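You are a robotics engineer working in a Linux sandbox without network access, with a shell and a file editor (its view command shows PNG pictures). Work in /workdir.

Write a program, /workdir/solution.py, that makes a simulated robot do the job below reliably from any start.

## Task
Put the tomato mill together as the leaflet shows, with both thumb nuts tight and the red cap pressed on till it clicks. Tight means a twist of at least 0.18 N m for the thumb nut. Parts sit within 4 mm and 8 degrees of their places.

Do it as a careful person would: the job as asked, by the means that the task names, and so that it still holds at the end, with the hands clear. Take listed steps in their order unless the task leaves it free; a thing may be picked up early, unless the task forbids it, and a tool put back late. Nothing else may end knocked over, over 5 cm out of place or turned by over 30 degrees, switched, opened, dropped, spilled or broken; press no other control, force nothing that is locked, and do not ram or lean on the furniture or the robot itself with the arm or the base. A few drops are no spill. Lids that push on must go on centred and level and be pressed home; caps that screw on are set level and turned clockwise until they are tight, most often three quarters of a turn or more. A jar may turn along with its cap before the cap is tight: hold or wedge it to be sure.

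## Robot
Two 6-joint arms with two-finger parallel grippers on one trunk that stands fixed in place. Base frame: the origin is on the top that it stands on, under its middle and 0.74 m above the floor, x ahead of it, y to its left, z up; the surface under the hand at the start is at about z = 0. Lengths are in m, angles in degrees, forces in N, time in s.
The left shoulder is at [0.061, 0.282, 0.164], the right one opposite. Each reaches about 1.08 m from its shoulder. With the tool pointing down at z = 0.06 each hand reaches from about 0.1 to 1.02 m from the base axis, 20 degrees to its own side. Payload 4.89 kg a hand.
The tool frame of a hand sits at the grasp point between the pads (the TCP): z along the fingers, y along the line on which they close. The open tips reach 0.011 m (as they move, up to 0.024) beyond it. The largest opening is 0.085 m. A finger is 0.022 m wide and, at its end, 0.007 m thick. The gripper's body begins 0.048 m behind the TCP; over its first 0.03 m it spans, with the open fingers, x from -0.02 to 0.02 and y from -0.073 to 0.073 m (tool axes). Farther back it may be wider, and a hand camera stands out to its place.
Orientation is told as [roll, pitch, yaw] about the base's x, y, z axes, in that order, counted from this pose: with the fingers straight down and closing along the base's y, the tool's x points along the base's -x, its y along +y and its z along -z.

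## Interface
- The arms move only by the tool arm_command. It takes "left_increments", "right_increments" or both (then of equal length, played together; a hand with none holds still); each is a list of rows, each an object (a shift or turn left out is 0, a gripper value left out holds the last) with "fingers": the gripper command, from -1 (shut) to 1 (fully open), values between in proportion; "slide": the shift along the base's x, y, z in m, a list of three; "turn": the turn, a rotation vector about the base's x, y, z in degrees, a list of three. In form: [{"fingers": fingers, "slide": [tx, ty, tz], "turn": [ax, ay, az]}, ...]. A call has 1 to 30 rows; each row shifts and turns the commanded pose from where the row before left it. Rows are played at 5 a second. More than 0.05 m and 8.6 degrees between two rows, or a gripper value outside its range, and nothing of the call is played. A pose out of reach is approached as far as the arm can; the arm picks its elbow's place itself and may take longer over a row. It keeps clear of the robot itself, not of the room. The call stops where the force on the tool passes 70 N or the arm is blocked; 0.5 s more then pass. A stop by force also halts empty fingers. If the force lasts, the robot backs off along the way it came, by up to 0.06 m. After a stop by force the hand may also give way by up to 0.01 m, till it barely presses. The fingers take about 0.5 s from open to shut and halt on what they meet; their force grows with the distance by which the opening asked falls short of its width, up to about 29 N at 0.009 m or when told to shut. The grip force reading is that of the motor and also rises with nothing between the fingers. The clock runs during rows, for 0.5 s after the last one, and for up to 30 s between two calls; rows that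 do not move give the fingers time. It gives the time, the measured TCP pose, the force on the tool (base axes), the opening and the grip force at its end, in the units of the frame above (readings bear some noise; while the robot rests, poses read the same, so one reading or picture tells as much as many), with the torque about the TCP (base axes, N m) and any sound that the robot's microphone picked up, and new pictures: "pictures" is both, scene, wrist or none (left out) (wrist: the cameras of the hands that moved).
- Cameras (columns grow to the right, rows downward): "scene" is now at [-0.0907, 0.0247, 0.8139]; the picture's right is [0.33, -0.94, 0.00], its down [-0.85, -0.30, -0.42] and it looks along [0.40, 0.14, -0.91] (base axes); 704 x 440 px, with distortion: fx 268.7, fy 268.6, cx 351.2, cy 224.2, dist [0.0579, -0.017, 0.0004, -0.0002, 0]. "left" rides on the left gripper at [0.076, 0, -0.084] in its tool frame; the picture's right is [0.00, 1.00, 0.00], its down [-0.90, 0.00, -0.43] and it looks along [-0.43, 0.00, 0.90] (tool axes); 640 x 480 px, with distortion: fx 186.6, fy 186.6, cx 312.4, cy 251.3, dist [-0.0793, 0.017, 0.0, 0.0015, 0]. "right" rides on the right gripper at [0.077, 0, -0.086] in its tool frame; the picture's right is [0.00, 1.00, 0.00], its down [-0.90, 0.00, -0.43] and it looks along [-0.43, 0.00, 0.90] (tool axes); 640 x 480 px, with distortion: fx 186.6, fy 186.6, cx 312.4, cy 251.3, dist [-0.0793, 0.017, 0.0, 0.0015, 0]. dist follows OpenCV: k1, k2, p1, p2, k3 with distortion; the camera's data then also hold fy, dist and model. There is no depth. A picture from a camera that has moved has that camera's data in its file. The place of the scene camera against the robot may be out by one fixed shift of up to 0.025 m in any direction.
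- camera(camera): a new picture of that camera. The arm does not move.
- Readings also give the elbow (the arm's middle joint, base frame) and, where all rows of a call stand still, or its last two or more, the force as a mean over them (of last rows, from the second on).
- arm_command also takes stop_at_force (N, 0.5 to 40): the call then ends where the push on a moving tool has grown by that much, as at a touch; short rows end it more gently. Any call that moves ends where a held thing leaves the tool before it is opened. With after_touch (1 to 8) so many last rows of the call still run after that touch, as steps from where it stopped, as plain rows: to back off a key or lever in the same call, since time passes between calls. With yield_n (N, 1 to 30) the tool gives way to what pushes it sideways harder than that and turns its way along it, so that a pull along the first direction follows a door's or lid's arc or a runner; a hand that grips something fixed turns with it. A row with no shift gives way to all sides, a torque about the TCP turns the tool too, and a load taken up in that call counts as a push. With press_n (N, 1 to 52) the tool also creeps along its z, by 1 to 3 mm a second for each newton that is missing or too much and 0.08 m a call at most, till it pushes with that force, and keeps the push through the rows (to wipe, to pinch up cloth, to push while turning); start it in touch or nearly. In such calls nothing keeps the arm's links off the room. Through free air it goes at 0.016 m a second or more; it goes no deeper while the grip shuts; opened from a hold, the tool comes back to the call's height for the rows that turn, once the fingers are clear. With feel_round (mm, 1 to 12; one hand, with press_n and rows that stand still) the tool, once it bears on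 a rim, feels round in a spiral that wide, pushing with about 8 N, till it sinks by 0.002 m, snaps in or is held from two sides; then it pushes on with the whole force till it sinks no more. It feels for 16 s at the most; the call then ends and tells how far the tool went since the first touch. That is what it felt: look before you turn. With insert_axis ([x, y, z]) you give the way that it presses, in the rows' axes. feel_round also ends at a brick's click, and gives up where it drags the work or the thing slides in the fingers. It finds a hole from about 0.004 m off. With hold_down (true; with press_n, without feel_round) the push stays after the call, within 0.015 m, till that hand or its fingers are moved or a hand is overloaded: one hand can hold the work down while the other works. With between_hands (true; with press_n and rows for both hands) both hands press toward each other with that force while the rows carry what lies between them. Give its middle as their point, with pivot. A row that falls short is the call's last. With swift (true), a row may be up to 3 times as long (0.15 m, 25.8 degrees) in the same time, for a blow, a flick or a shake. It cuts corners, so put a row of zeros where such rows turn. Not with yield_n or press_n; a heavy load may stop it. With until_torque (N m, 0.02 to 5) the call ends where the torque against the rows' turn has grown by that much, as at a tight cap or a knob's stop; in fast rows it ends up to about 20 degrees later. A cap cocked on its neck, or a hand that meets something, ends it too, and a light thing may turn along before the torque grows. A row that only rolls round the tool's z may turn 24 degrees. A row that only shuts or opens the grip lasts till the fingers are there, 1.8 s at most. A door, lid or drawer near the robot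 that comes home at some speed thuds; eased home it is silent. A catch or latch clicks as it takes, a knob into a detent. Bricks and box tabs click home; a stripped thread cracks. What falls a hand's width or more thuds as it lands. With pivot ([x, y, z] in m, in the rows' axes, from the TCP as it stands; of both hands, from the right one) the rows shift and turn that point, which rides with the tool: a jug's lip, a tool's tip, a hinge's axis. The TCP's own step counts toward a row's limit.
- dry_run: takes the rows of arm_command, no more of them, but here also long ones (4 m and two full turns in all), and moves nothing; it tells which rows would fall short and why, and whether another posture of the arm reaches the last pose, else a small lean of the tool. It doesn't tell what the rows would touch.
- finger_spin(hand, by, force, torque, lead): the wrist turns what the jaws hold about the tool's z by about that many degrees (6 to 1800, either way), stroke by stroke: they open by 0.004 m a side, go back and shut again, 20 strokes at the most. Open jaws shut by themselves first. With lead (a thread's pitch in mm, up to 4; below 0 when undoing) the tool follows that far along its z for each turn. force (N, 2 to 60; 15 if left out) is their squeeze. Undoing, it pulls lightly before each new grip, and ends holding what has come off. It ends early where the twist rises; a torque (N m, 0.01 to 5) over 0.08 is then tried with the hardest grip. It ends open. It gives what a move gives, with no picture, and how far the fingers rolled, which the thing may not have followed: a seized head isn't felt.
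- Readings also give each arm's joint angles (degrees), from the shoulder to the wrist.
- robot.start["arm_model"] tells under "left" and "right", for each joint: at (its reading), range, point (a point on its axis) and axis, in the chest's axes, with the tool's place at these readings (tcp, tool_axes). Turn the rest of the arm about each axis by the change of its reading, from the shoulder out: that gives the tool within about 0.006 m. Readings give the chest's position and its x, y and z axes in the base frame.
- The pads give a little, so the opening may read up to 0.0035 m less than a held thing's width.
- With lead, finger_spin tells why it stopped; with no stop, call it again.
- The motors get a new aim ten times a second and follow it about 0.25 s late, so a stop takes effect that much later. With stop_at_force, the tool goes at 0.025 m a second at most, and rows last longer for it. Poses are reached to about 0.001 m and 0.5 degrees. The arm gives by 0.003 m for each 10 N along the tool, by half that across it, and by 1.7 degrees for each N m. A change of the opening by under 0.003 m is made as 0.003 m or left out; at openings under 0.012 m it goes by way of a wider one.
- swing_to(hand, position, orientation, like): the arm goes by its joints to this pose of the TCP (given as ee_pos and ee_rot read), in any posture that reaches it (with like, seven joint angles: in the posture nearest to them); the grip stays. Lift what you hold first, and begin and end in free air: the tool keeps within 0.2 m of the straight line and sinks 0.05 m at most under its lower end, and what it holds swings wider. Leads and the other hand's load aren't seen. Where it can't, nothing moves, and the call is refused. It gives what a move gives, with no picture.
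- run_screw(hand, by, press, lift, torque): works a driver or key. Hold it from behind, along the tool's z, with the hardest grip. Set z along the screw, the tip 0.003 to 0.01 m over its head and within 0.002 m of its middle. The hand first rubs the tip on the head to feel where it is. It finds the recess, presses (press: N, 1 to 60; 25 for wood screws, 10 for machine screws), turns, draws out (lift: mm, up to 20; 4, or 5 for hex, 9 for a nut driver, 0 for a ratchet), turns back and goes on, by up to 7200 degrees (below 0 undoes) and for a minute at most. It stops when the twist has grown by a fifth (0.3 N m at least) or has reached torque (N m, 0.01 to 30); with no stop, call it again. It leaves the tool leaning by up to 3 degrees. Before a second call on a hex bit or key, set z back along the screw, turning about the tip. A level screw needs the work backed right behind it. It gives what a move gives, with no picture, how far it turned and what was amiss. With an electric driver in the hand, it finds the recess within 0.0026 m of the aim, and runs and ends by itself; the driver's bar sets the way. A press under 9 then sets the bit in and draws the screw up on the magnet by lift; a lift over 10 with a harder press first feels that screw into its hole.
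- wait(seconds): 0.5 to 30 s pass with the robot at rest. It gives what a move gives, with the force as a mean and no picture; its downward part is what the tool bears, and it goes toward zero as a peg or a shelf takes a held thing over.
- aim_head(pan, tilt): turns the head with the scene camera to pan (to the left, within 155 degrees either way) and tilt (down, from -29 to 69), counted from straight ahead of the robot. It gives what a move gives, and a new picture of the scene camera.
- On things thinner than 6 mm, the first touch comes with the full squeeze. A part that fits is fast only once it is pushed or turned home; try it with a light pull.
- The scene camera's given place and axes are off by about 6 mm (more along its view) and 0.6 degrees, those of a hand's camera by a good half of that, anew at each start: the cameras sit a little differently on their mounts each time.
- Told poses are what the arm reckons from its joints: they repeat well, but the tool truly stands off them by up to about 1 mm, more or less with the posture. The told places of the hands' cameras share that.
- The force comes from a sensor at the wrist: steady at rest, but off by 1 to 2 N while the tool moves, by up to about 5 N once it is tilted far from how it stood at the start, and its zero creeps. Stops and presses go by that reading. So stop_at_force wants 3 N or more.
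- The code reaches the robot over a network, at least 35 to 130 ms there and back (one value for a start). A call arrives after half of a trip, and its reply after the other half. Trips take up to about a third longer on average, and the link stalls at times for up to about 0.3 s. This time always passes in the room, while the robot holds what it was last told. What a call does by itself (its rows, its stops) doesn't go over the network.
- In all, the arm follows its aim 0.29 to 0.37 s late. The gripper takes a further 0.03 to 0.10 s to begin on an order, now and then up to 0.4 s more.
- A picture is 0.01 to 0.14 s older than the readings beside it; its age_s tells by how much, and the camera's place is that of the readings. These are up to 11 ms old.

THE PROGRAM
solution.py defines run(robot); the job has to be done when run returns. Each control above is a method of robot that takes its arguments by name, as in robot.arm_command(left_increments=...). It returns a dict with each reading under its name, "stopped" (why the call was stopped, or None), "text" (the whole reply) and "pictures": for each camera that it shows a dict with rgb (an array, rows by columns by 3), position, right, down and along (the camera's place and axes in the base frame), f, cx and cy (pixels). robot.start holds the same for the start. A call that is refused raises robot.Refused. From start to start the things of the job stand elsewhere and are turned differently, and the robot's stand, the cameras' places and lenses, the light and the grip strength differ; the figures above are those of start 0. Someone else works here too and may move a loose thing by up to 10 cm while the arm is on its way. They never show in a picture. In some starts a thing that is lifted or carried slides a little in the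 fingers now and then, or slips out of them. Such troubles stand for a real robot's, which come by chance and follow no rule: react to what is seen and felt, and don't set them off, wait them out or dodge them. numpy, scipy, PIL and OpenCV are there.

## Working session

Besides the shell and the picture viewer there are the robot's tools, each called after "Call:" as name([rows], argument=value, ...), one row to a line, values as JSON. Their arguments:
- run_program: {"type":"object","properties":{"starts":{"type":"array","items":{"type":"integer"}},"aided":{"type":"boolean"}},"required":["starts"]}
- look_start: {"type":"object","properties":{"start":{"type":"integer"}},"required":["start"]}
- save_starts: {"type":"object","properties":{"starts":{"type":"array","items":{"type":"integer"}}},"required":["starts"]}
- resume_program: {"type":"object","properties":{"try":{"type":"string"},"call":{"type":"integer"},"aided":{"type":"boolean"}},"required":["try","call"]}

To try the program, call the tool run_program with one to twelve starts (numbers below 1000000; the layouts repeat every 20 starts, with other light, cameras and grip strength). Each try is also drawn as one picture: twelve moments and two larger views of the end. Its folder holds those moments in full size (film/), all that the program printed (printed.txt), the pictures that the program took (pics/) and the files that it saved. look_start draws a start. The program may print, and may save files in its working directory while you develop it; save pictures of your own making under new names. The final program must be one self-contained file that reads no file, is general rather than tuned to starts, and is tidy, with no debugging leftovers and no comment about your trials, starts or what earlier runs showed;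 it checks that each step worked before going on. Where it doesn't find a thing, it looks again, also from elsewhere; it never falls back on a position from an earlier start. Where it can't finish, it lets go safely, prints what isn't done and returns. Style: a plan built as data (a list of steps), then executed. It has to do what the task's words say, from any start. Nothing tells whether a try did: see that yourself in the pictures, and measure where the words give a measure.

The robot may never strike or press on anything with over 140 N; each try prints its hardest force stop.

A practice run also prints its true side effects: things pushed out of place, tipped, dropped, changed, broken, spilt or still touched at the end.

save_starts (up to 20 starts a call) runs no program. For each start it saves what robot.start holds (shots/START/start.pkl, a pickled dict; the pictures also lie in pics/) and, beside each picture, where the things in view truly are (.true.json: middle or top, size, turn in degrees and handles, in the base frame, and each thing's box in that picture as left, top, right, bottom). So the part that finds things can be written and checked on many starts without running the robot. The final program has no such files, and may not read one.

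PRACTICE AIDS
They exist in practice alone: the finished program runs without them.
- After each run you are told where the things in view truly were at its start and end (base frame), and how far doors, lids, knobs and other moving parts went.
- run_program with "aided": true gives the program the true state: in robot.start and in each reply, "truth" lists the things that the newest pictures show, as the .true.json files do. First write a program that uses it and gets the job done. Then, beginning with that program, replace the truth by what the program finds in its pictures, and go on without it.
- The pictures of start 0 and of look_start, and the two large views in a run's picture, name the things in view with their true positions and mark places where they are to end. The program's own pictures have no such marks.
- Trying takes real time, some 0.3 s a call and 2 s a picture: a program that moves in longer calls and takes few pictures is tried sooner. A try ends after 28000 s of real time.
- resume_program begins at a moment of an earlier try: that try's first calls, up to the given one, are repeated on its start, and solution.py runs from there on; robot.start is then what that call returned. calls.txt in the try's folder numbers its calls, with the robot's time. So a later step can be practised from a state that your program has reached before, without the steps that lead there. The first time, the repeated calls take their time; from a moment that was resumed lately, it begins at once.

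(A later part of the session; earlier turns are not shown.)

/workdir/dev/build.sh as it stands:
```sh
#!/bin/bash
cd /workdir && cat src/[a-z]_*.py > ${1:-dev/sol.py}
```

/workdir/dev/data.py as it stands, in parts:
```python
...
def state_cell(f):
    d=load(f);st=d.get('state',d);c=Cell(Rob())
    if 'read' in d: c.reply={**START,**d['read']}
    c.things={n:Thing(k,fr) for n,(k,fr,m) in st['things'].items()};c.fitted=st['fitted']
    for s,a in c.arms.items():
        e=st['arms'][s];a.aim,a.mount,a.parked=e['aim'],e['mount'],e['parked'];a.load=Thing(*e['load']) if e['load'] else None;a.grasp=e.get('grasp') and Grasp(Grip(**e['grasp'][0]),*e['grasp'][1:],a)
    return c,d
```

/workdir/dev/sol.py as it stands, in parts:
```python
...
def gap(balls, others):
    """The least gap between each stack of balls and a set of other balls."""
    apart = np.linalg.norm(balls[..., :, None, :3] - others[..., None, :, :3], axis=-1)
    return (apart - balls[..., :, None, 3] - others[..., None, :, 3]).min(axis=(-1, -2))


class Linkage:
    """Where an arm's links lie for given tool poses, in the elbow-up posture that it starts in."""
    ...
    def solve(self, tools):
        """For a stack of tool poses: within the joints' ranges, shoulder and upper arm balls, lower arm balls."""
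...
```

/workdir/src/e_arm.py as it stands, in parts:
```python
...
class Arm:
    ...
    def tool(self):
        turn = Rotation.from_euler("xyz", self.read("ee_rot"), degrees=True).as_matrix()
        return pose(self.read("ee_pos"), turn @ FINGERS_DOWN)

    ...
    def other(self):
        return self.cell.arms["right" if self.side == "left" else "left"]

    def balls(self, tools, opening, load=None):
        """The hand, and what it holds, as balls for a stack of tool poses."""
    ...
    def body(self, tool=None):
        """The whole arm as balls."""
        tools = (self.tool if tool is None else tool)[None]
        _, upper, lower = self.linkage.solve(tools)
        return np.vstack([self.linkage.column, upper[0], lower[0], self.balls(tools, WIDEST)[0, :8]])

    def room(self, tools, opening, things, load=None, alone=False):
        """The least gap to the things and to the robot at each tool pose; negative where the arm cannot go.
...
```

```bash
cd /workdir; cat src/g_job.py; cat dev/hook.py dev/data.py
```

```text
# ---------------------------------------------------------------- taking hold of a part

@dataclass
class Grip:
    """In mm: where the pads take a part, how far the tips pass that place, and the part's width there.

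    turns: the lines on which the fingers may close; leans: how far they may lean if the part is to be seated so.
    """
    at: tuple
    depth: float
    width: float
    turns: range = range(0, 360, 15)
    leans: float = 27


ACROSS = range(0, 360, 180)
GRIPS = {"sieve": [Grip((0, 0, 12), 7, 22)],
         "paddle": [Grip((0, 0, 54), 14, 12.7)],
         "spring": [Grip((0, 0, 21), 10, 20.4)],
         "bridge": [Grip((x, 0, 4), 7, 26, ACROSS) for x in (0, -22, 22)],
         "nut": [Grip((0, 0, 10.5), 6, 23.8, leans=0)],
         "crank": [Grip((0, 0, 6), 4.5, 24, ACROSS, 18), Grip((68, 0, 28), 10, 24.6, leans=-1)],
         "cap": [Grip((0, 0, 8), 5.5, 21.6)]}
LEANS = range(-45, 46, 9)
FINGER_ROOM = 0.02


@dataclass
class Grasp:
    """A way to take a part: the tool's pose at the part, and the pose from which it comes in."""
    grip: Grip
    turn: float
    lean: float
    tool: np.ndarray
    above: np.ndarray
    arm: Arm = None
    cost: float = 0.0


def lay_grasp(thing, grip, turn, lean):
    """The grasp as deep as the grip asks, but with the tips' lowest corner off the table."""
    pads = thing.frame @ pose(np.multiply(grip.at, MM), tool_axes(turn, lean))
    along = pads[:3, 2]
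    pads = shifted(pads, pads[:3, 0] * -0.006 * np.clip(lean / 27, -1, 1))
    corners = carry(pads, [(x, y * (grip.width * MM / 2 + 0.007), 0) for x in (-0.011, 0.011) for y in (-1, 1)])
    over_floor = carry(inverse(thing.frame), corners)[:, 2].min() - (grip.at[2] - grip.depth) * MM
    depth = min(over_floor / max(np.cos(np.radians(lean)), 0.1), (corners[:, 2].min() - 0.0015) / max(-along[2], 0.1))
    tool = shifted(pads, along * (depth - tip_reach(grip.width * MM)))
    cloud = carry(inverse(pads), carry(thing.frame, thing.shape.cloud))
    nearest = cloud[np.abs(cloud[:, 0]) < 0.04, 2].min()
    back = max(depth + 0.024 - nearest, (0.08 - tool[2, 3]) / max(-along[2], 0.6))
    return Grasp(grip, turn, lean, tool, shifted(tool, -along * back))


def seat_poses(step, bowl, held):
    """The tool's poses that put a part, held so, on its seat."""
    return np.array([bowl @ pose(np.multiply(step.seat, MM), spin(UP, yaw)) @ inverse(held) for yaw in step.yaws])


def strain(arm, tools):
    """A price for turning the wrist far from its middle."""
    return np.array([abs(wrap(yaw_of(tool @ pose(axes=FINGERS_DOWN)) - arm.linkage.bearing(tool[:3, 3]))) for tool in tools]) / 180


def best_seat(cell, arm, step, held, width):
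    """The roomiest tool pose that seats the part, held so; None if there is none."""
    tools = seat_poses(step, cell.things["bowl"].frame, held)
    tools = tools[strain(arm, tools) < 0.86]
    if not len(tools):
        return None
    room = np.min([arm.room([raised(tool, rise) for tool in tools], width * MM + 0.012, cell.obstacles(step.name), alone=True)
                   for rise in (0, 0.1)], axis=0)
    best = np.argmin(strain(arm, tools) + 2 * np.maximum(1 - room / 0.01, 0) + 9 * (room < 0.0005))
    return tools[best] if room[best] >= 0.0005 else None


def grasps(cell, thing, others, leans):
    """The clear ways to take hold of a part, the cheapest first."""
    found = []
    for rank, grip in enumerate(GRIPS[thing.kind]):
        options = [lay_grasp(thing, grip, turn, lean) for turn in grip.turns for lean in leans]
        options = [option for option in options if option.tool[2, 2] < -0.6]
        tools, opening = np.array([option.tool for option in options]), grip.width * MM + FINGER_ROOM
        for arm in cell.arms.values() if options else ():
            room = np.min([arm.room(stack, opening, others, alone=True) for stack in
                           (tools, [option.above for option in options], [raised(tool, 0.04) for tool in tools])], axis=0)
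            hand = arm.balls(tools, opening)
            clear = (room > 0.002) & ((thing.distance(hand[..., :3]) - hand[..., 3]).min(1) > 0.0005)
            costs = strain(arm, tools) + 4 * np.maximum(1 - room / 0.02, 0) + 1.5 * arm.parked + (rank > 0)
            found += [replace(option, arm=arm, cost=cost + abs(option.lean) / 12)
                      for option, cost, ok in zip(options, costs, clear) if ok]
    return sorted(found, key=lambda grasp: grasp.cost)


def seatable(cell, step, thing, options):
    """The first of the grasps with which the part can go straight to its seat."""
    for grasp in [option for option in options if abs(option.lean) <= option.grip.leans][:25]:
        if best_seat(cell, grasp.arm, step, inverse(grasp.tool) @ thing.frame, grasp.grip.width) is not None:
            return grasp
    return None


def choose_grasp(cell, step):
    thing = cell.things[step.name]
    options = grasps(cell, thing, cell.obstacles(step.name), LEANS)
    if not options:
        raise Trouble(f"no hand can take the {step.name}")
    return seatable(cell, step, thing, options) or options[0]


def pick(cell, step):
    """Take the part up, after a close look at it. Gives the arm that holds it."""
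    name = step.name
    for _ in range(4):
        planned = choose_grasp(cell, step)
        arm, width = planned.arm, planned.grip.width * MM
        arm.go(planned.above, width + FINGER_ROOM)
        thing = cell.recheck([arm.look()], name)
        grasp = lay_grasp(thing, planned.grip, planned.turn, planned.lean)
        if np.linalg.norm((grasp.tool - planned.tool)[:3, 3]) < 0.008 and np.linalg.norm(turn_between(grasp.tool, planned.tool)) < 8:
            break
    else:
        raise Trouble(f"the {name} does not keep still")
    arm.settle(grasp.above, 1)
    if not arm.slide((grasp.tool - arm.tool)[:3, 3], 0.005, stop_at_force=5):
        raise Trouble(f"the fingers met something at the {name}")
    arm.settle(grasp.tool, 1)
    arm.fingers(0)
    if not -0.004 < arm.read("opening") - width < 0.002:
        raise Trouble(f"the {name} is not between the fingers")
    held = inverse(arm.tool) @ thing.frame
    off_centre = carry(held, np.multiply(grasp.grip.at, MM))[1]
    arm.load, arm.grasp = Thing(thing.kind, shifted(held, (0, -off_centre, 0))), grasp
    cell.lose(name)
    if not arm.slide(UP * 0.04, 0.015):
        raise Trouble(f"the {name} did not come up")
    return arm


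def set_down(cell, arm, step):
    """Put the held part on a free patch of the table, from where it can be taken the right way."""
    places = np.array([(x, y, 0) for x in np.arange(0.2, 0.56, 0.04) for y in np.arange(-0.4, 0.41, 0.04)])
    free = np.min([thing.distance(places + UP * z, 1) for thing in cell.obstacles() for z in (0.01, 0.12)], axis=0)
    price = np.linalg.norm(places - arm.tool[:3, 3], axis=1) * 0.1 - np.minimum(free - arm.load.shape.extent, 0.08)
    lie = LOOKS[step.kind].stances[0]
    for place in places[np.argsort(price)][:60]:
        frames = [pose(place, spin(UP, yaw)) @ lie for yaw in range(0, 360, 30)]
        tools = np.array([frame @ inverse(arm.load.frame) for frame in frames])
        room = arm.room(tools, WIDEST, cell.obstacles(), arm.load)
        best = np.argmin(strain(arm, tools) + 9 * (room < 0.012))
        thing = Thing(step.kind, frames[best])
        if room[best] >= 0.012 and seatable(cell, step, thing, grasps(cell, thing, cell.obstacles(), (0,))):
            break
    else:
        raise Trouble(f"there is no free place for the {step.name}")
    arm.go(raised(tools[best], 0.03))
    arm.slide(-UP * 0.05, 0.002, stop_at_force=3)
    let_go(cell, arm, step)
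    arm.slide(-arm.aim[:3, 2] * 0.05)


def let_go(cell, arm, step):
    cell.things[step.name] = Thing(step.kind, arm.tool @ arm.load.frame)
    arm.load = None
    arm.fingers(arm.grasp.grip.width * MM + 0.012)


def fetch(cell, step):
    """Get the part into a hand, held so that it can go to its seat. Gives that arm."""
    for _ in range(4):
        if step.name not in cell.things:
            cell.search(step.name)
        arm = pick(cell, step)
        if abs(arm.grasp.lean) <= arm.grasp.grip.leans and best_seat(cell, arm, step, arm.load.frame, arm.grasp.grip.width) is not None:
            return arm
        set_down(cell, arm, step)
    raise Trouble(f"the {step.name} cannot be taken the right way")


# ---------------------------------------------------------------- putting a part on its seat

def weigh_up(cell, arm):
    """A picture in which the held part's pose in the fingers is found anew."""
    view = arm.look()
    kind = arm.load.kind
    grip = view.tool @ pose(carry(arm.load.frame, np.multiply(arm.grasp.grip.at, MM)))
    turnable = len(LOOKS[kind].yaws) > 1
    load = fit([view], Thing(kind, view.tool @ arm.load.frame), (0.002, 0.001, 0.0007, 0, 1.5 * (kind == "paddle"), 2 * turnable),
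               cell.obstacles(), about=grip)[0]
    load.merit = merit([view], load, cell.obstacles())
    arm.load, view.load = Thing(kind, inverse(view.tool) @ load.frame), load
    return view


def measure(cell, arm, step, views):
    """Look at the held part and at its seat. Gives the tool's pose with the part home."""
    views.append(weigh_up(cell, arm))
    cell.locate_mill(views)
    seat = cell.things["bowl"].frame @ pose(np.multiply(step.seat, MM))
    if step.onto:
        base = cell.things[step.onto] = fit(views, cell.things[step.onto], step.play, cell.obstacles(step.onto))[0]
        axis, foot = base.frame[:3, 2], base.frame[:3, 3]
        seat[:2, 3] = (foot + axis * (step.guide * MM - foot[2]) / axis[2])[:2]
        if step.kind == "crank":
            seat[:3, :3] = spin(UP, yaw_of(base.frame))
    now = yaw_of(views[-1].load.frame) - yaw_of(seat)
    yaw = now if len(step.yaws) > 2 else min(step.yaws, key=lambda yaw: abs(wrap(yaw - now)))
    return seat @ pose(axes=spin(UP, yaw)) @ inverse(arm.load.frame)


def line_up(cell, arm, step):
    """Bring the held part over its seat, looking from the side and then from close above. Gives the tool's pose at home."""
    home, views = best_seat(cell, arm, step, arm.load.frame, arm.grasp.grip.width), []
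    if home is None:
        raise Trouble(f"the {step.name} cannot be seated as it is held")
    clear = raised(home, (step.clear - step.seat[2]) * MM)
    arm.go(shifted(clear, clear[:3, 1] * 0.035))
    home = measure(cell, arm, step, views)
    arm.move([raised(home, clear[2, 3] - home[2, 3]), raised(home, step.entry * MM + 0.006)])
    home = measure(cell, arm, step, views)
    arm.settle(raised(home, step.entry * MM + 0.002))
    return home


def let_down(arm, home):
    """Lower the part; where it catches, press lightly and then feel for the hole. True once it is home."""
    ways = [{}, {"press_n": 8}, {"press_n": 8, "feel_round": 3}, {"press_n": 8, "feel_round": 3}]
    for way in ways:
        if way:
            arm.press(-UP, **way)
        if arm.tool[2, 3] - home[2, 3] > 0.0015:
            arm.slide(UP * (home[2, 3] - 0.004 - arm.aim[2, 3]), 0.0015, stop_at_force=4)
        if arm.tool[2, 3] - home[2, 3] < 0.0015:
            return True
    return False


def insert(cell, arm, step):
    for _ in range(3):
        home = line_up(cell, arm, step)
        if let_down(arm, home):
            return
        arm.slide(UP * (home[2, 3] + step.entry * MM + 0.008 - arm.aim[2, 3]), 0.004)
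    raise Trouble(f"the {step.name} does not go home")


def withdraw(arm):
    arm.slide(UP * max(0.225 - arm.aim[2, 3], 0.03), 0.02)


def inspect(cell, views, step, height):
    """Find the part anew at its seat. Gives how far above a height in mm it sits."""
    cell.locate_mill(views)
    bowl, others = cell.things["bowl"].frame, cell.obstacles(step.name)
    meant = bowl @ pose(np.multiply((*step.seat[:2], height), MM))
    thing = Thing(step.kind, pose(meant[:3, 3], spin(UP, yaw_of(cell.things[step.name].frame))))
    thing = home_in(views, thing, others, step.slack, 0.003)
    off = (thing.frame - meant)[:3, 3]
    if thing.merit < 0.2 or np.hypot(*off[:2]) > 0.004 or tilt_of(thing.frame) > 8:
        raise Trouble(f"the {step.name} is not on its seat")
    cell.things[step.name] = thing
    return off[2] / MM


def seat_part(cell, step):
    arm = fetch(cell, step)
    insert(cell, arm, step)
    let_go(cell, arm, step)
    withdraw(arm)
    arm.fingers(WIDEST)
    if abs(inspect(cell, [arm.look()], step, step.seat[2])) > 3.5:
        raise Trouble(f"the {step.name} is not right down")
    cell.fitted.append(step.name)


def over_seat(cell, step, tips):
    """The arm that is out, and its upright pose over the fitted part with the tips at a height in mm."""
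    arm = min(cell.arms.values(), key=lambda arm: arm.parked)
    place = cell.things[step.name].frame[:3, 3] * (1, 1, 0) + UP * (tips * MM + tip_reach(0.02))
    tools = np.array([pose(place, tool_axes(yaw)) for yaw in range(0, 360, 10)])
    return arm, tools[strain(arm, tools).argmin()]


def tighten(cell, step):
    """Spin the nut down, looking at it between goes, till it is on the bridge and bears the twist."""
    rise, held = step.seat[2] - NUT_DOWN, False
    for _ in range(9):
        arm, tool = over_seat(cell, step, NUT_DOWN + np.clip(rise, 0, 6) + 5.5)
        arm.move([tool] if arm.aim[2, 3] < 0.19 else [raised(tool, arm.aim[2, 3] - tool[2, 3]), tool], 0.038)
        arm.settle(tool, 2)
        if held:
            arm.command("finger_spin", hand=arm.side, by=30, lead=PITCH, torque=FIRM_TWIST)
            withdraw(arm)
            return
        reply = arm.command("finger_spin", hand=arm.side, by=800, lead=PITCH, torque=TIGHT_TWIST)
        arm.fingers(0.05)
        rise = max(rise - reply["fingers rolled"] / 360 * PITCH, 0)
        rise = rise + inspect(cell, [arm.look()], step, NUT_DOWN + rise)
        held = "twist" in (reply["stopped"] or "") and rise < 1.2
    raise Trouble(f"the {step.name} does not come tight")


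def press_home(cell, step):
    """Press the cap with the shut finger tips, harder and harder, till it clicks."""
    arm, tool = over_seat(cell, step, step.seat[2] + 18)
    arm.move([raised(tool, arm.aim[2, 3] - tool[2, 3])], 0)
    arm.fingers(0)
    arm.move([raised(tool, 0.006)])
    arm.settle(raised(tool, 0.005), 2)
    if arm.slide(-UP * 0.01, 0.001, stop_at_force=4):
        raise Trouble(f"the finger tips did not meet the {step.name}")
    for force in (18, 28, 40, 52):
        arm.press(-UP, press_n=force)
        if "snap" in cell.heard:
            break
    arm.slide(UP * 0.006, 0.002)
    withdraw(arm)
    arm.fingers(WIDEST)
    if "snap" not in cell.heard:
        raise Trouble(f"the {step.name} did not click")


# ---------------------------------------------------------------- the plan

@dataclass
class Step:
    """A part's seat in the bowl's frame, the rise from which it may touch, and the height that clears the mill, in mm."""
    name: str
    seat: tuple
    entry: float
    clear: float = 180
    yaws: tuple = range(0, 360, 15)
    onto: str = None
    guide: float = 0
    play: tuple = (0.0015, 0.0015, 0, 0, 0, 0)
    slack: tuple = (0.001, 0.001, 0.002, 0, 0, 0)
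    fasten: object = None

    @property
    def kind(self):
        return kind_of(self.name)


NUT_DOWN, PITCH, TIGHT_TWIST, FIRM_TWIST = 138, 1.0, 0.21, 0.28
SHAFT, ROCKING = (0.0015, 0.0015, 0.0003, 1, 1, 4), (0.001, 0.001, 0.002, 3, 3, 3)
PLAN = [Step("sieve", (0, 0, 70), 9, slack=ROCKING),
        Step("paddle", (0, 0, 74.5), 14.5, yaws=(0,), onto="sieve", guide=89, slack=ROCKING),
        Step("spring", (0, 0, 97.5), 67.5, onto="paddle", guide=150, play=SHAFT),
        Step("bridge", (0, 0, 130), 35, yaws=(0, 180), slack=ROCKING),
        Step("first nut", (102, 0, 144), 10, fasten=tighten),
        Step("second nut", (-102, 0, 144), 10, fasten=tighten),
        Step("crank", (0, 0, 143.2), 22, yaws=(0,), onto="paddle", guide=155, play=SHAFT, slack=ROCKING),
        Step("cap", (0, 0, 156), 9, 198, onto="paddle", guide=162, play=SHAFT, fasten=press_home)]


def recover(cell, step):
    """Get the hands empty and up in the clear."""
    for arm in cell.arms.values():
        if arm.load:
            arm.slide(UP * 0.03, 0.01)
            set_down(cell, arm, step)
        if not arm.parked and arm.aim[2, 3] < 0.22:
            arm.fingers(min(arm.read("opening") + 0.012, WIDEST))
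            withdraw(arm)
    if step.name not in cell.fitted:
        cell.lose(step.name)


def carry_out(cell, step):
    """Do a step, trying again after trouble. True once it is done."""
    cell.heard, troubled = "", False
    for _ in range(6):
        try:
            if troubled:
                recover(cell, step)
            if step.name not in cell.fitted:
                seat_part(cell, step)
            if step.fasten:
                step.fasten(cell, step)
            return True
        except Trouble as trouble:
            print(f"{step.name}: {trouble}")
            troubled = True
    return False


def run(robot):
    cell = Cell(robot)
    cell.survey()
    for step in PLAN:
        if not carry_out(cell, step):
            print("Not done:", step.name)
            return
    print("The mill is put together.")


# ---- development only
import pickle, time, os, glob, sys
np.set_printoptions(precision=2, suppress=True, linewidth=200)
_N = dict(calls=0, pics=0)
_call, _look = Cell.call, Arm.look
def _state(cell):
    return dict(things={n: (t.kind, t.frame.copy(), t.merit) for n, t in cell.things.items()}, fitted=list(cell.fitted),
                arms={s: dict(aim=a.aim, mount=a.mount, parked=a.parked, load=(a.load.kind, a.load.frame) if a.load else None, grasp=a.grasp and (vars(a.grasp.grip), a.grasp.turn, a.grasp.lean, a.grasp.tool, a.grasp.above)) for s, a in cell.arms.items()})
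def _restore(cell, st):
    cell.things = {n: Thing(k, f) for n, (k, f, m) in st['things'].items()}; cell.fitted = st['fitted']
    for s, a in cell.arms.items():
        d = st['arms'][s]; a.aim, a.mount, a.parked = d['aim'], d['mount'], d['parked']; a.load = Thing(*d['load']) if d['load'] else None; a.grasp = d['grasp'] and Grasp(Grip(**d['grasp'][0]), *d['grasp'][1:], a)
def call(self, name, **k):
    pickle.dump(_state(self), open('st%04d.pkl' % _N['calls'], 'wb'))
    r = _call(self, name, **k); _N['calls'] += 1; self.last = r
    if 'left_ee_pos' in r:
        for sd, a in self.arms.items():
            if sd + '_increments' in k or k.get('hand') == sd:
                rows = k.get(sd + '_increments', []); T = a.tool
                print(_N['calls'], '%.1f' % r['clock'], sd[0], len(rows), 'd', np.sum([x.get('slide', [0, 0, 0]) for x in rows], 0) * 1000, np.sum([x.get('turn', [0, 0, 0]) for x in rows], 0), 'at', T[:3, 3] * 1000, r[sd + '_ee_rot'], 'F', r[sd + '_wrist_force'], 'M', r[sd + '_moment'], 'op %.1f' % (r[sd + '_opening'] * 1000), {x: y for x, y in k.items() if 'incr' not in x}, file=open('log.txt', 'a'))
    if r['stopped'] or 'out of reach' in r['text'] or 'heard' in r or name not in ('arm_command', 'camera') or 'press_n' in k:
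        lines = [l for l in r['text'].split('\n') if not l.startswith(('left_', 'right_', 'chest', 'head p', 'clock', 'picture', 'left joints', 'right joints'))]
        print('   [%d t=%.0f] %s' % (_N['calls'], self.reply['clock'], ' / '.join(lines).replace('the force on the tool changed by as much as was asked','touch').split('; the commanded')[0][:300]))
    return r
def look(self):
    v = _look(self); r = self.cell.last
    pickle.dump(dict(pic=r['pictures'][self.side], cam=self.side, read={k: x for k, x in self.cell.reply.items() if k not in ('pictures', 'truth')},
                     truth=r.get('truth'), state=_state(self.cell)), open('s%04d.pkl' % _N['calls'], 'wb'))
    return v
Cell.call, Arm.look = call, look
def _trace(owner, name, after=None):
    f = getattr(owner, name) if not isinstance(owner, dict) else owner[name]
    def g(*a, **k):
        r = f(*a, **k)
        print('[%d] %s' % (_N['calls'], after(r, *a)))
        return r
    setattr(owner, name, g) if not isinstance(owner, dict) else owner.__setitem__(name, g)
def _d(f): return '%s yaw %.2f tilt %.1f' % (f[:3, 3] * 1000, yaw_of(f), tilt_of(f))
_trace(Cell, 'recheck', lambda r, c, v, n: 'recheck %s %s m%.2f' % (n, _d(r.frame), r.merit))
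_trace(Cell, 'survey', lambda r, c: 'survey cpu %.0f ' % time.process_time() + '; '.join('%s %s m%.2f' % (n, np.round(t.frame[:3, 3] * 1000), t.merit) for n, t in c.things.items()))
_trace(globals(), 'choose_grasp', lambda g, c, s: 'grasp %s %s %s turn %d lean %d cost %.1f' % (s.name, g.arm.side, g.grip.at, g.turn, g.lean, g.cost))
_trace(globals(), 'pick', lambda a, c, s: 'picked %s opening %.1f t=%.0f held %s' % (s.name, a.read('opening') * 1000, c.reply['clock'], _d(pose(axes=FINGERS_DOWN) @ a.load.frame)))
_trace(globals(), 'measure', lambda h, c, a, s, v: 'measure held %s m%.2f | bowl %s m%.2f%s' % (_d(pose(axes=FINGERS_DOWN) @ a.load.frame), v[-1].load.merit, _d(c.things['bowl'].frame), c.things['bowl'].merit, ' | onto ' + _d(inverse(c.things['bowl'].frame) @ c.things[s.onto].frame) if s.onto else ''))
_trace(globals(), 'let_down', lambda r, a, h: 'let_down %s off %s' % (r, (a.tool - h)[:3, 3] * 1000))
_trace(globals(), 'inspect', lambda r, c, v, s, h: 'inspect %s dz %.1f %s m%.2f bowl m%.2f t=%.0f' % (s.name, r, _d(inverse(c.things['bowl'].frame) @ c.things[s.name].frame), c.things[s.name].merit, c.things['bowl'].merit, c.reply['clock']))
_trace(Cell, 'search', lambda r, c, n: 'search %s %s m%.2f' % (n, _d(c.things[n].frame), c.things[n].merit))
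_trace(globals(), 'set_down', lambda r, c, a, s: 'set_down %s %s' % (s.name, _d(c.things[s.name].frame)))
def resume(robot, folder, n):
    cell = Cell.__new__(Cell)
    st0 = pickle.load(open('/workdir/shots/0/start.pkl', 'rb'))
    robot.start = {**st0, **robot.start} if 'arm_model' not in robot.start else robot.start
    cell.__init__(robot); _restore(cell, pickle.load(open('/workdir/runs/%s/st%04d.pkl' % (folder, n), 'rb'))); _N['calls'] = n
    return cell
import os;os.environ['OMP_NUM_THREADS']='1'
import sys,time;sys.path.insert(0,'/workdir/dev')
from vz import *
from sol import *
import sol
NAMES={'sieve plate':'sieve','mill paddle':'paddle','coil spring':'spring','mill bridge':'bridge','mill crank':'crank','thumb nut':'nut','crank cap':'cap','mill bowl':'bowl','paddle holder':'paddle holder','bridge holder':'bridge holder','leaflet':'leaflet'}
START=load('/workdir/shots/0/start.pkl')
class FakeCell:
    def __init__(s,read):
        s.reply={**START,**read};s.arms={h:Arm(s,h) for h in('left','right')}
def mkview(d,mount=np.eye(4)):
    c=FakeCell(d['read']);a=c.arms[d['cam']]
    v=View(d['pic'],a.tool,a.read('opening'),np.vstack([a.body()[:-12],a.other.body(),Linkage.MAST]),mount);v.side=d['cam'];v.raw=d['pic']['rgb'];return v
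def truth_thing(t):
    k=NAMES[t['name']];c=np.array(t['centre'],float);R=spin(UP,t['yaw']);c[2]=0
    if k=='leaflet': c-=R[:,1]*0.093
    if k=='bridge holder': R=spin(UP,t['yaw']+90)
    if k=='bridge': c[2]=0.012
    if k=='crank': c-=R[:,0]*0.034
    th=Thing(k,pose(c,R));th.t=t;return th
def run_data(run):
    ds=[load(f) for f in sorted(glob.glob(f'/workdir/runs/{run}/s0*.pkl'))]
    T={}
    for d in ds:
        for t in d['truth'] or []: T[(t['name'],tuple(np.round(t['centre'],2)))]=t
    return [mkview(d) for d in ds if d['cam']!='scene'],[truth_thing(t) for t in T.values()]
def show(v,th,things=(),size=320,margin=12,extra=()):
    e=v.outline(th,things);al=v.project(carry(th.frame,th.shape.cloud))
    al=np.clip(al,0,(640,480));lo=al.min(0)-margin;hi=al.max(0)+margin;c=(lo+hi)/2;k=size/max(hi-lo)
    M=np.array([[-k,0,size/2+k*c[0]],[0,-k,size/2+k*c[1]]])
    im=cv2.warpAffine(np.clip(v.rgb[...,::-1]*190,0,255).astype(np.uint8),M,(size,size),flags=cv2.INTER_CUBIC)
    for t,col in [(th,(0,255,0))]+[(x,(255,0,255)) for x in extra]:
        e=v.outline(t,[o for o in [*things,th,*extra] if o is not t])
        if len(e):
            for u in (v.project(carry(t.frame,e[:,:3]))@M[:,:2].T+M[:,2]): cv2.circle(im,(int(u[0]*16),int(u[1]*16)),14,col,-1,cv2.LINE_AA,4)
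    return im
RUNS=['009_start33']+[os.path.basename(p) for p in sorted(glob.glob('/workdir/runs/010_*'))]
def calib(vs,bowl):
    for radii in((10,7,5,3),(3,2,1.5,1.5)):
        bowl,m=fit(vs,bowl,[.02,.02,0,0,0,5],radii=radii,mount=[.005,.005,.005,.6,.6,.6])
        for v in vs: v.set_mount(inverse(v.told)@v.frame@m)
    return bowl,inverse(vs[0].told)@vs[0].frame
def prepared(run):
    f=f'/workdir/runs/{run}/prep.pkl'
    vs,T=run_data(run);B=[t for t in T if t.kind=='bowl'][0]
    for h in('left','right'):
        w=[v for v in vs if v.side==h];b,m=calib(w[-3:],B)
        for v in w: v.set_mount(m)
    return vs,T
class Rob:
    class Refused(Exception): pass
    def __init__(s): s.start=START
def layout(n):
    T={}
    files=glob.glob(f'/workdir/shots/{n}/pics/*.true.json')
    ts=[t for f in files for t in (lambda d:d if isinstance(d,list) else d.get('things',d))(json.load(open(f)))]
    for f in glob.glob(f'/workdir/runs/010_start{n+20}/s0*.pkl'): ts=ts+(load(f)['truth'] or [])
    for t in ts: T[(t['name'],tuple(np.round(t['centre'],2)))]=t
    things={}
    for t in T.values():
        th=truth_thing(t);name=th.kind
        if name=='nut': name='second nut' if 'first nut' in things else 'first nut'
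        if name=='paddle':
            R=spin(UP,t['yaw'])@stance(0,t['tilt'],130)[:3,:3];th.frame=pose(np.array(t['centre'])-R[:,2]*.045,R)
        things[name]=th
    c=Cell(Rob());c.things=things;return c
def state_cell(f):
    d=load(f);st=d.get('state',d);c=Cell(Rob())
    if 'read' in d: c.reply={**START,**d['read']}
    c.things={n:Thing(k,fr) for n,(k,fr,m) in st['things'].items()};c.fitted=st['fitted']
    for s,a in c.arms.items():
        e=st['arms'][s];a.aim,a.mount,a.parked=e['aim'],e['mount'],e['parked'];a.load=Thing(*e['load']) if e['load'] else None;a.grasp=e.get('grasp') and Grasp(Grip(**e['grasp'][0]),*e['grasp'][1:],a)
    return c,d
```

```bash
cd /workdir; ls runs | tail -15; ls runs/023_start45 | grep -v '^s' ; for s in 45 51; do echo == $s; grep -n -B3 -A1 "robot's body" runs/023_start$s/printed.txt | cut -c1-260 | head -14; done; for s in 41 49; do echo == $s; grep -n -B2 -A1 "no clear way" runs/023_start$s/printed.txt | cut -c1-260 | head -8; done
```

```text
020_start21
021_start21
022_start21
023_start40
023_start41
023_start42
023_start43
023_start44
023_start45
023_start46
023_start47
023_start48
023_start49
023_start50
023_start51
calls.txt
film
film.png
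log.txt
pics
printed.txt
== 45
5-[54] search sieve [235.69 443.26   0.  ] yaw 0.00 tilt 0.0 m0.81
6-[54] grasp sieve right (0, 0, 12) turn 75 lean 0 cost 0.0
7-[56] recheck sieve [235.1  443.96   0.  ] yaw 0.00 tilt 0.0 m0.76
8:   [57 t=160] right hand out of reach, approached as far as the arm can: row 7 (row 7: the arm would meet the robot's body; short by 0.005 m and 0.0 degrees)
9-sieve: the fingers met something at the sieve
10:   [59 t=163] right hand out of reach, approached as far as the arm can: row 7 (row 7: the arm would meet the robot's body; short by 0.017 m and 0.0 degrees)
11-[66] search sieve [236.22 444.28   0.  ] yaw 0.00 tilt 0.0 m0.78
12-[66] grasp sieve right (0, 0, 12) turn 75 lean 0 cost 0.0
13-[68] recheck sieve [234.72 443.53   0.  ] yaw 0.00 tilt 0.0 m0.80
14:   [70 t=185] right hand out of reach, approached as far as the arm can: row 8 (row 8: the arm would meet the robot's body; short by 0.005 m and 0.0 degrees)
15-sieve: the fingers met something at the sieve
16:   [72 t=188] right hand out of reach, approached as far as the arm can: row 7 (row 7: the arm would meet the robot's body; short by 0.01 m and 0.0 degrees)
17-[79] search sieve [236.29 444.53   0.  ] yaw 0.00 tilt 0.0 m0.79
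18-[79] grasp sieve right (0, 0, 12) turn 75 lean 0 cost 0.0
== 51
80-[227] inspect crank dz 3.0 [  3.01   0.29 146.15] yaw -0.17 tilt 1.2 m0.61 bowl m0.81 t=748
81-[227] grasp cap right (0, 0, 8) turn 75 lean 0 cost 1.5
82-[235] recheck cap [243.06 448.21   0.  ] yaw 0.00 tilt 0.0 m0.76
83:   [237 t=782] right hand out of reach, approached as far as the arm can: row 7 (row 7: the arm would meet the robot's body; short by 0.005 m and 0.0 degrees)
84-cap: the fingers met something at the cap
85:   [239 t=785] right hand out of reach, approached as far as the arm can: row 6 (row 6: the arm would meet the robot's body; short by 0.019 m and 0.0 degrees)
86-[246] search cap [242.23 448.35   0.  ] yaw 0.00 tilt 0.0 m0.65
87-[246] grasp cap right (0, 0, 8) turn 75 lean 0 cost 0.0
88-[248] recheck cap [243.05 448.18   0.  ] yaw 0.00 tilt 0.0 m0.76
89:   [250 t=806] right hand out of reach, approached as far as the arm can: row 8 (row 8: the arm would meet the robot's body; short by 0.005 m and 0.0 degrees)
90-cap: the fingers met something at the cap
91:   [252 t=809] right hand out of reach, approached as far as the arm can: row 6 (row 6: the arm would meet the robot's body; short by 0.011 m and 0.0 degrees)
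92-[259] search cap [242.59 448.31   0.  ] yaw 0.00 tilt 0.0 m0.64
93-[259] grasp cap right (0, 0, 8) turn 75 lean 0 cost 0.0
== 41
25-[92] inspect spring dz -0.4 [-1.17 -0.48 97.15] yaw 119.86 tilt 0.0 m0.66 bowl m0.87 t=203
26-[92] grasp bridge right (22, 0, 4) turn 0 lean 0 cost 4.3
27:bridge: the right arm has no clear way
28-[98] search bridge [ 348.17 -128.94   11.89] yaw 4.03 tilt 0.0 m0.79
29-[98] grasp bridge right (22, 0, 4) turn 0 lean 0 cost 4.3
30:bridge: the right arm has no clear way
31-[104] search bridge [ 348.12 -128.87   12.04] yaw 4.01 tilt 0.0 m0.78
32-[104] grasp bridge right (22, 0, 4) turn 0 lean 0 cost 4.3
== 49
25-[98] inspect spring dz -2.1 [-0.72 -0.6  95.42] yaw 59.81 tilt 0.0 m0.46 bowl m0.88 t=222
26-[98] grasp bridge left (0, 0, 4) turn 0 lean 0 cost 3.1
27:bridge: the left arm has no clear way
28-[104] search bridge [330.63 -82.07  12.84] yaw 16.59 tilt 0.0 m0.80
29-[104] grasp bridge left (0, 0, 4) turn 0 lean 0 cost 3.0
30:bridge: the left arm has no clear way
31-[110] search bridge [330.56 -82.11  13.23] yaw 16.58 tilt 0.0 m0.80
32-[110] grasp bridge left (0, 0, 4) turn 0 lean 0 cost 3.0
```

```bash
cd /workdir; cat dev/t_why.py dev/t_plan.py dev/v_run.py dev/t_col.py
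```

```text
from data import *
def why(c,name):
    th=c.things[name];grip=GRIPS[th.kind];out=[]
    for arm in c.arms.values():
        parked=arm.other.body(arm.other.rest_pose());best=None
        for turn in grip.turns:
            tool,above=grasp_poses(th,turn,0);st=[tool,above]
            g={'self':arm.room(st,grip.width*MM+FINGER_ROOM,[],other=parked).min()}
            for n,t in c.things.items():
                if n!=name and g['self']>-1: g[n]=arm.room(st,grip.width*MM+FINGER_ROOM,[t],other=parked).min()
            k=min(g,key=g.get)
            if best is None or g[k]>best[0]: best=(g[k],k,turn)
        out.append('%s %.3f %s'%(arm.side,*best[:2]))
    return out
for n in range(20):
    c=layout(n)
    for step in PLAN:
        if step.name not in c.things: continue
        if not grasps(c,step.name,(0,)): print(n,step.name,np.round(c.things[step.name].frame[:2,3],2),why(c,step.name))
        c.things[step.name]=Thing(step.kind,c.things['bowl'].frame@pose(np.array(step.seat)*MM))
from data import *
for n in range(20):
    c=layout(n);out=[];t0=time.time();c.arms['right'].parked=True
    for step in PLAN:
        if step.name not in c.things: out.append(step.name+':?');continue
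        th=c.things[step.name]
        try:
            g=choose_grasp(c,step);ok=seatable(c,step,th,[g])
            out.append('%s:%s%d%s%s'%(step.kind[:3],g.arm.side[0],g.lean,'' if g.grip is GRIPS[step.kind][0] else '*','' if ok else ' RELAY')+('(%.1f)'%g.cost if g.cost>3 else ''))
            g.arm.parked=False;g.arm.other.parked=True
        except Trouble as e: out.append(step.name+' NONE')
        c.things[step.name]=Thing(step.kind,c.things['bowl'].frame@pose(np.array(step.seat)*MM))
    print(n,'%.1fs'%(time.time()-t0),' '.join(out))
import sys;sys.path.insert(0,'/workdir/dev')
from data import *
def crop(d,c=None,half=90,k=3):
    im=d['pic']['rgb'][...,::-1];
    if c is None: c=(312,330)
    x,y=int(c[0]),int(c[1]);im=cv2.copyMakeBorder(im,200,200,200,200,cv2.BORDER_CONSTANT)[y+200-half:y+200+half,x+200-half:x+200+half]
    return cv2.resize(im[::-1,::-1],None,fx=k,fy=k,interpolation=cv2.INTER_CUBIC)
if __name__=='__main__':
    run=sys.argv[1];ims=[]
    half=int(os.environ.get('H',60))
    for n in sys.argv[2:]:
        f=f'/workdir/runs/{run}/s{int(n):04d}.pkl';c,d=state_cell(f);v=mkview(d,c.arms[d['cam']].mount)
        im=crop(d,v.project(carry(v.tool,np.array([0,0,float(os.environ.get('Z',0.025))]))),half,int(os.environ.get('K',400))/2/half);cv2.putText(im,n,(5,20),0,.7,(0,255,0),2);ims.append(im)
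    while len(ims)%3 and len(ims)>3: ims.append(ims[0]*0)
    cv2.imwrite('/workdir/v/r.png',np.vstack([np.hstack(ims[i:i+3]) for i in range(0,len(ims),3)]))
from data import *
np.set_printoptions(precision=2,suppress=True,linewidth=160)
C={}
for run in RUNS:
    if '31' in run: continue
    vs,T=prepared(run)
    L=[t for t in T if t.kind=='leaflet'][0]
    l,_=fit(vs,L,[.003,.005,0,10,0,1],radii=(12,8,5,3,2,2))
    d=inverse(L.frame)@l.frame;print(run,d[:3,3]*1000,Rotation.from_matrix(d[:3,:3]).as_rotvec(degrees=True))
    for t in T:
        if t.kind in('paddle',): continue
        others=[o for o in T if o is not t]
        for v in vs:
            P=carry(t.frame,t.shape.cloud[::max(1,len(t.shape.cloud)//200)]);col=t.shape.colours[::max(1,len(t.shape.cloud)//200)]
            ok=v.shows(P,others)
            if t.kind in('bowl','leaflet'): ok&=v.shows(P+unit(v.eye-P)*0.005,[t])
            c=sample(blur(v.rgb,.7),v.project(P))
            for k in set(col[ok]): C.setdefault((t.kind,k),[]).append(c[ok&(col==k)])
    for v in vs:
        P=np.c_[np.random.uniform(.05,.55,400),np.random.uniform(-.5,.5,400),np.zeros(400)]
        ok=v.shows(P,T)&(np.min([t.distance(P) for t in T],0)>.012);C.setdefault(('table',''),[]).append(sample(blur(v.rgb,.7),v.project(P[ok])))
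for k,c in C.items():
    c=np.vstack(c)+.02;f=np.c_[np.log(c[:,0]/c[:,1]),np.log(c[:,2]/c[:,1]),np.log(c[:,1])]
    print(k[0],str(k[1]),len(c),*[np.percentile(f[:,i],[5,25,50,75,95]) for i in range(3)])
```

```bash
cd /workdir; dev/build.sh; sed -n '/^5[4-9] /p' runs/023_start45/log.txt | cut -c1-230; cat > dev/t_self.py <<'E'
from data import *
np.set_printoptions(precision=3,suppress=True,linewidth=200)
c,d=state_cell('/workdir/runs/023_start45/s0056.pkl')
a=c.arms['right'];o=a.other
print(o.tool[:3,3],c.reply['left_joint angles'],c.reply['right_joint angles'],c.reply['right_elbow'],c.reply['left_elbow'])
for z in (0.08,0.06,0.045,0.03):
    t=a.tool.copy();t[2,3]=z
    ok,up,lo=a.linkage.solve(t[None]);hand=a.balls(t[None],0.042);other=o.body()
    allb=np.concatenate([hand[0,:8],lo[0],up[0]])
    D=np.linalg.norm(allb[:,None,:3]-other[None,:,:3],axis=-1)-allb[:,None,3]-other[None,:,3]
    i,j=np.unravel_index(D.argmin(),D.shape);print(z,D.min(),i,j,allb[i],other[j])
    D=np.linalg.norm(hand[0][:,None,:3]-other[None,:,:3],axis=-1)-hand[0][:,None,3]-other[None,:,3]
    i,j=np.unravel_index(D.argmin(),D.shape);print('  hand',D.min(),i,j,hand[0][i],other[j])
    print('  mast',gap(allb[None],Linkage.MAST), a.room(t[None],0.042,[]))
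    D=np.linalg.norm(allb[:,None,:3]-Linkage.MAST[None,:,:3],axis=-1)-allb[:,None,3]-Linkage.MAST[None,:,3]
    i,j=np.unravel_index(D.argmin(),D.shape);print('  mast',D.min(),i,j,allb[i],Linkage.MAST[j])
print(other)
E
cd dev && python3 t_self.py
```

```text
55 157.6 r 14 d [ -14.58   94.69 -170.  ] [  0.     0.   -93.51] at [234.8 443.5  80.2] [0.0, -0.1, 74.9] F [0.0, -0.2, 0.7] M [0.02, 0.0, 0.0] op 41.5 {}
57 159.9 r 11 d [  0.3    0.46 -51.19] [0. 0. 0.] at [235.1 443.6  55.1] [0.0, -0.2, 74.9] F [-0.3, 0.0, 0.3] M [-0.01, -0.05, 0.02] op 41.5 {'stop_at_force': 5}
58 161.1 r 1 d [0. 0. 0.] [0. 0. 0.] at [235.1 443.5  55.1] [0.0, -0.2, 74.9] F [-0.4, -0.3, 0.3] M [0.03, -0.06, 0.01] op 53.5 {}
59 163.2 r 9 d [  0.    0.  169.9] [0. 0. 0.] at [235.  443.8 170. ] [0.0, -0.2, 74.9] F [0.0, 0.0, -0.4] M [-0.01, 0.0, -0.01] op 53.5 {}
[-0.425  0.701  0.36 ] [-163.7, 7.1, 0.0, 80.5, 87.6, 90.1, -13.6] [69.8, 63.3, 0.0, 31.6, 95.0, 90.0, -5.1] [0.1849, -0.0609, 0.355] [0.011, 0.4409, 0.5858]
0.08 0.05978625596612128 0 6 [0.235 0.443 0.175 0.041] [0.082 0.495 0.164 0.061]
  hand 0.03506821819073125 57 6 [0.187 0.456 0.15  0.017] [0.082 0.495 0.164 0.061]
  mast [0.025] [0.025]
  mast 0.0251291221958665 51 14 [ 0.05  -0.012  0.355  0.058] [-0.06   0.     0.334  0.03 ]
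0.06 0.0596626067068845 0 6 [0.235 0.443 0.155 0.041] [0.082 0.495 0.164 0.061]
  hand 0.03923662494915828 57 6 [0.187 0.456 0.13  0.017] [0.082 0.495 0.164 0.061]
  mast [0.025] [0.025]
  mast 0.02496289929371131 51 14 [ 0.051 -0.01   0.351  0.058] [-0.06   0.     0.334  0.03 ]
0.045 0.059431127807888035 1 6 [0.235 0.443 0.162 0.041] [0.082 0.495 0.164 0.061]
  hand 0.04443132535406001 57 6 [0.187 0.456 0.115 0.017] [0.082 0.495 0.164 0.061]
  mast [0.025] [0.025]
  mast 0.024920662289691996 51 14 [ 0.051 -0.009  0.348  0.058] [-0.06   0.     0.334  0.03 ]
0.03 0.0594747983813268 2 6 [0.235 0.443 0.168 0.041] [0.082 0.495 0.164 0.061]
  hand 0.047226611453477785 56 1 [0.191 0.455 0.085 0.017] [0.06  0.42  0.05  0.076]
  mast [0.025] [0.025]
  mast 0.025019097694598 51 14 [ 0.052 -0.007  0.344  0.058] [-0.06   0.     0.334  0.03 ]
[[ 0.06   0.42   0.02   0.076]
 [ 0.06   0.42   0.05   0.076]
 [ 0.06   0.42   0.094  0.061]
 [ 0.06   0.42   0.139  0.061]
 [ 0.06   0.42   0.184  0.061]
 [ 0.071  0.458  0.164  0.061]
 [ 0.082  0.495  0.164  0.061]
 [ 0.093  0.532  0.164  0.061]
 [ 0.103  0.569  0.164  0.061]
 [ 0.099  0.552  0.164  0.052]
 [ 0.094  0.554  0.202  0.052]
 [ 0.089  0.555  0.241  0.052]
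 [ 0.085  0.556  0.279  0.052]
 [ 0.08   0.558  0.317  0.052]
 [ 0.076  0.559  0.356  0.052]
 [ 0.071  0.56   0.394  0.052]
 [ 0.067  0.562  0.432  0.052]
 [ 0.062  0.563  0.471  0.052]
 [ 0.057  0.564  0.509  0.052]
 [ 0.053  0.566  0.547  0.052]
 [ 0.048  0.567  0.586  0.052]
 [ 0.015  0.454  0.586  0.058]
 [ 0.027  0.495  0.586  0.058]
 [ 0.04   0.537  0.586  0.058]
 [ 0.052  0.579  0.586  0.058]
 [ 0.012  0.441  0.586  0.04 ]
 [-0.026  0.452  0.587  0.04 ]
 [-0.064  0.463  0.589  0.04 ]
 [-0.101  0.474  0.591  0.04 ]
 [-0.139  0.485  0.592  0.04 ]
 [-0.176  0.496  0.594  0.04 ]
 [-0.214  0.507  0.596  0.04 ]
 [-0.252  0.518  0.597  0.04 ]
 [-0.289  0.529  0.599  0.04 ]
 [-0.327  0.54   0.6    0.04 ]
 [-0.364  0.551  0.602  0.04 ]
 [-0.37   0.532  0.602  0.042]
 [-0.36   0.567  0.602  0.042]
 [-0.349  0.602  0.602  0.042]
 [-0.339  0.638  0.602  0.042]
 [-0.329  0.673  0.602  0.042]
 [-0.31   0.667  0.602  0.042]
 [-0.348  0.679  0.602  0.042]
 [-0.386  0.69   0.602  0.042]
 [-0.425  0.701  0.602  0.042]
 [-0.425  0.701  0.627  0.042]
 [-0.425  0.701  0.595  0.042]
 [-0.425  0.701  0.564  0.042]
 [-0.425  0.701  0.532  0.042]
 [-0.425  0.701  0.455  0.041]
 [-0.425  0.701  0.477  0.041]
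 [-0.425  0.701  0.498  0.041]
 [-0.425  0.701  0.52   0.041]
 [-0.419  0.711  0.432  0.028]
 [-0.431  0.69   0.432  0.028]
 [-0.381  0.676  0.465  0.027]
 [-0.355  0.661  0.454  0.027]]
```

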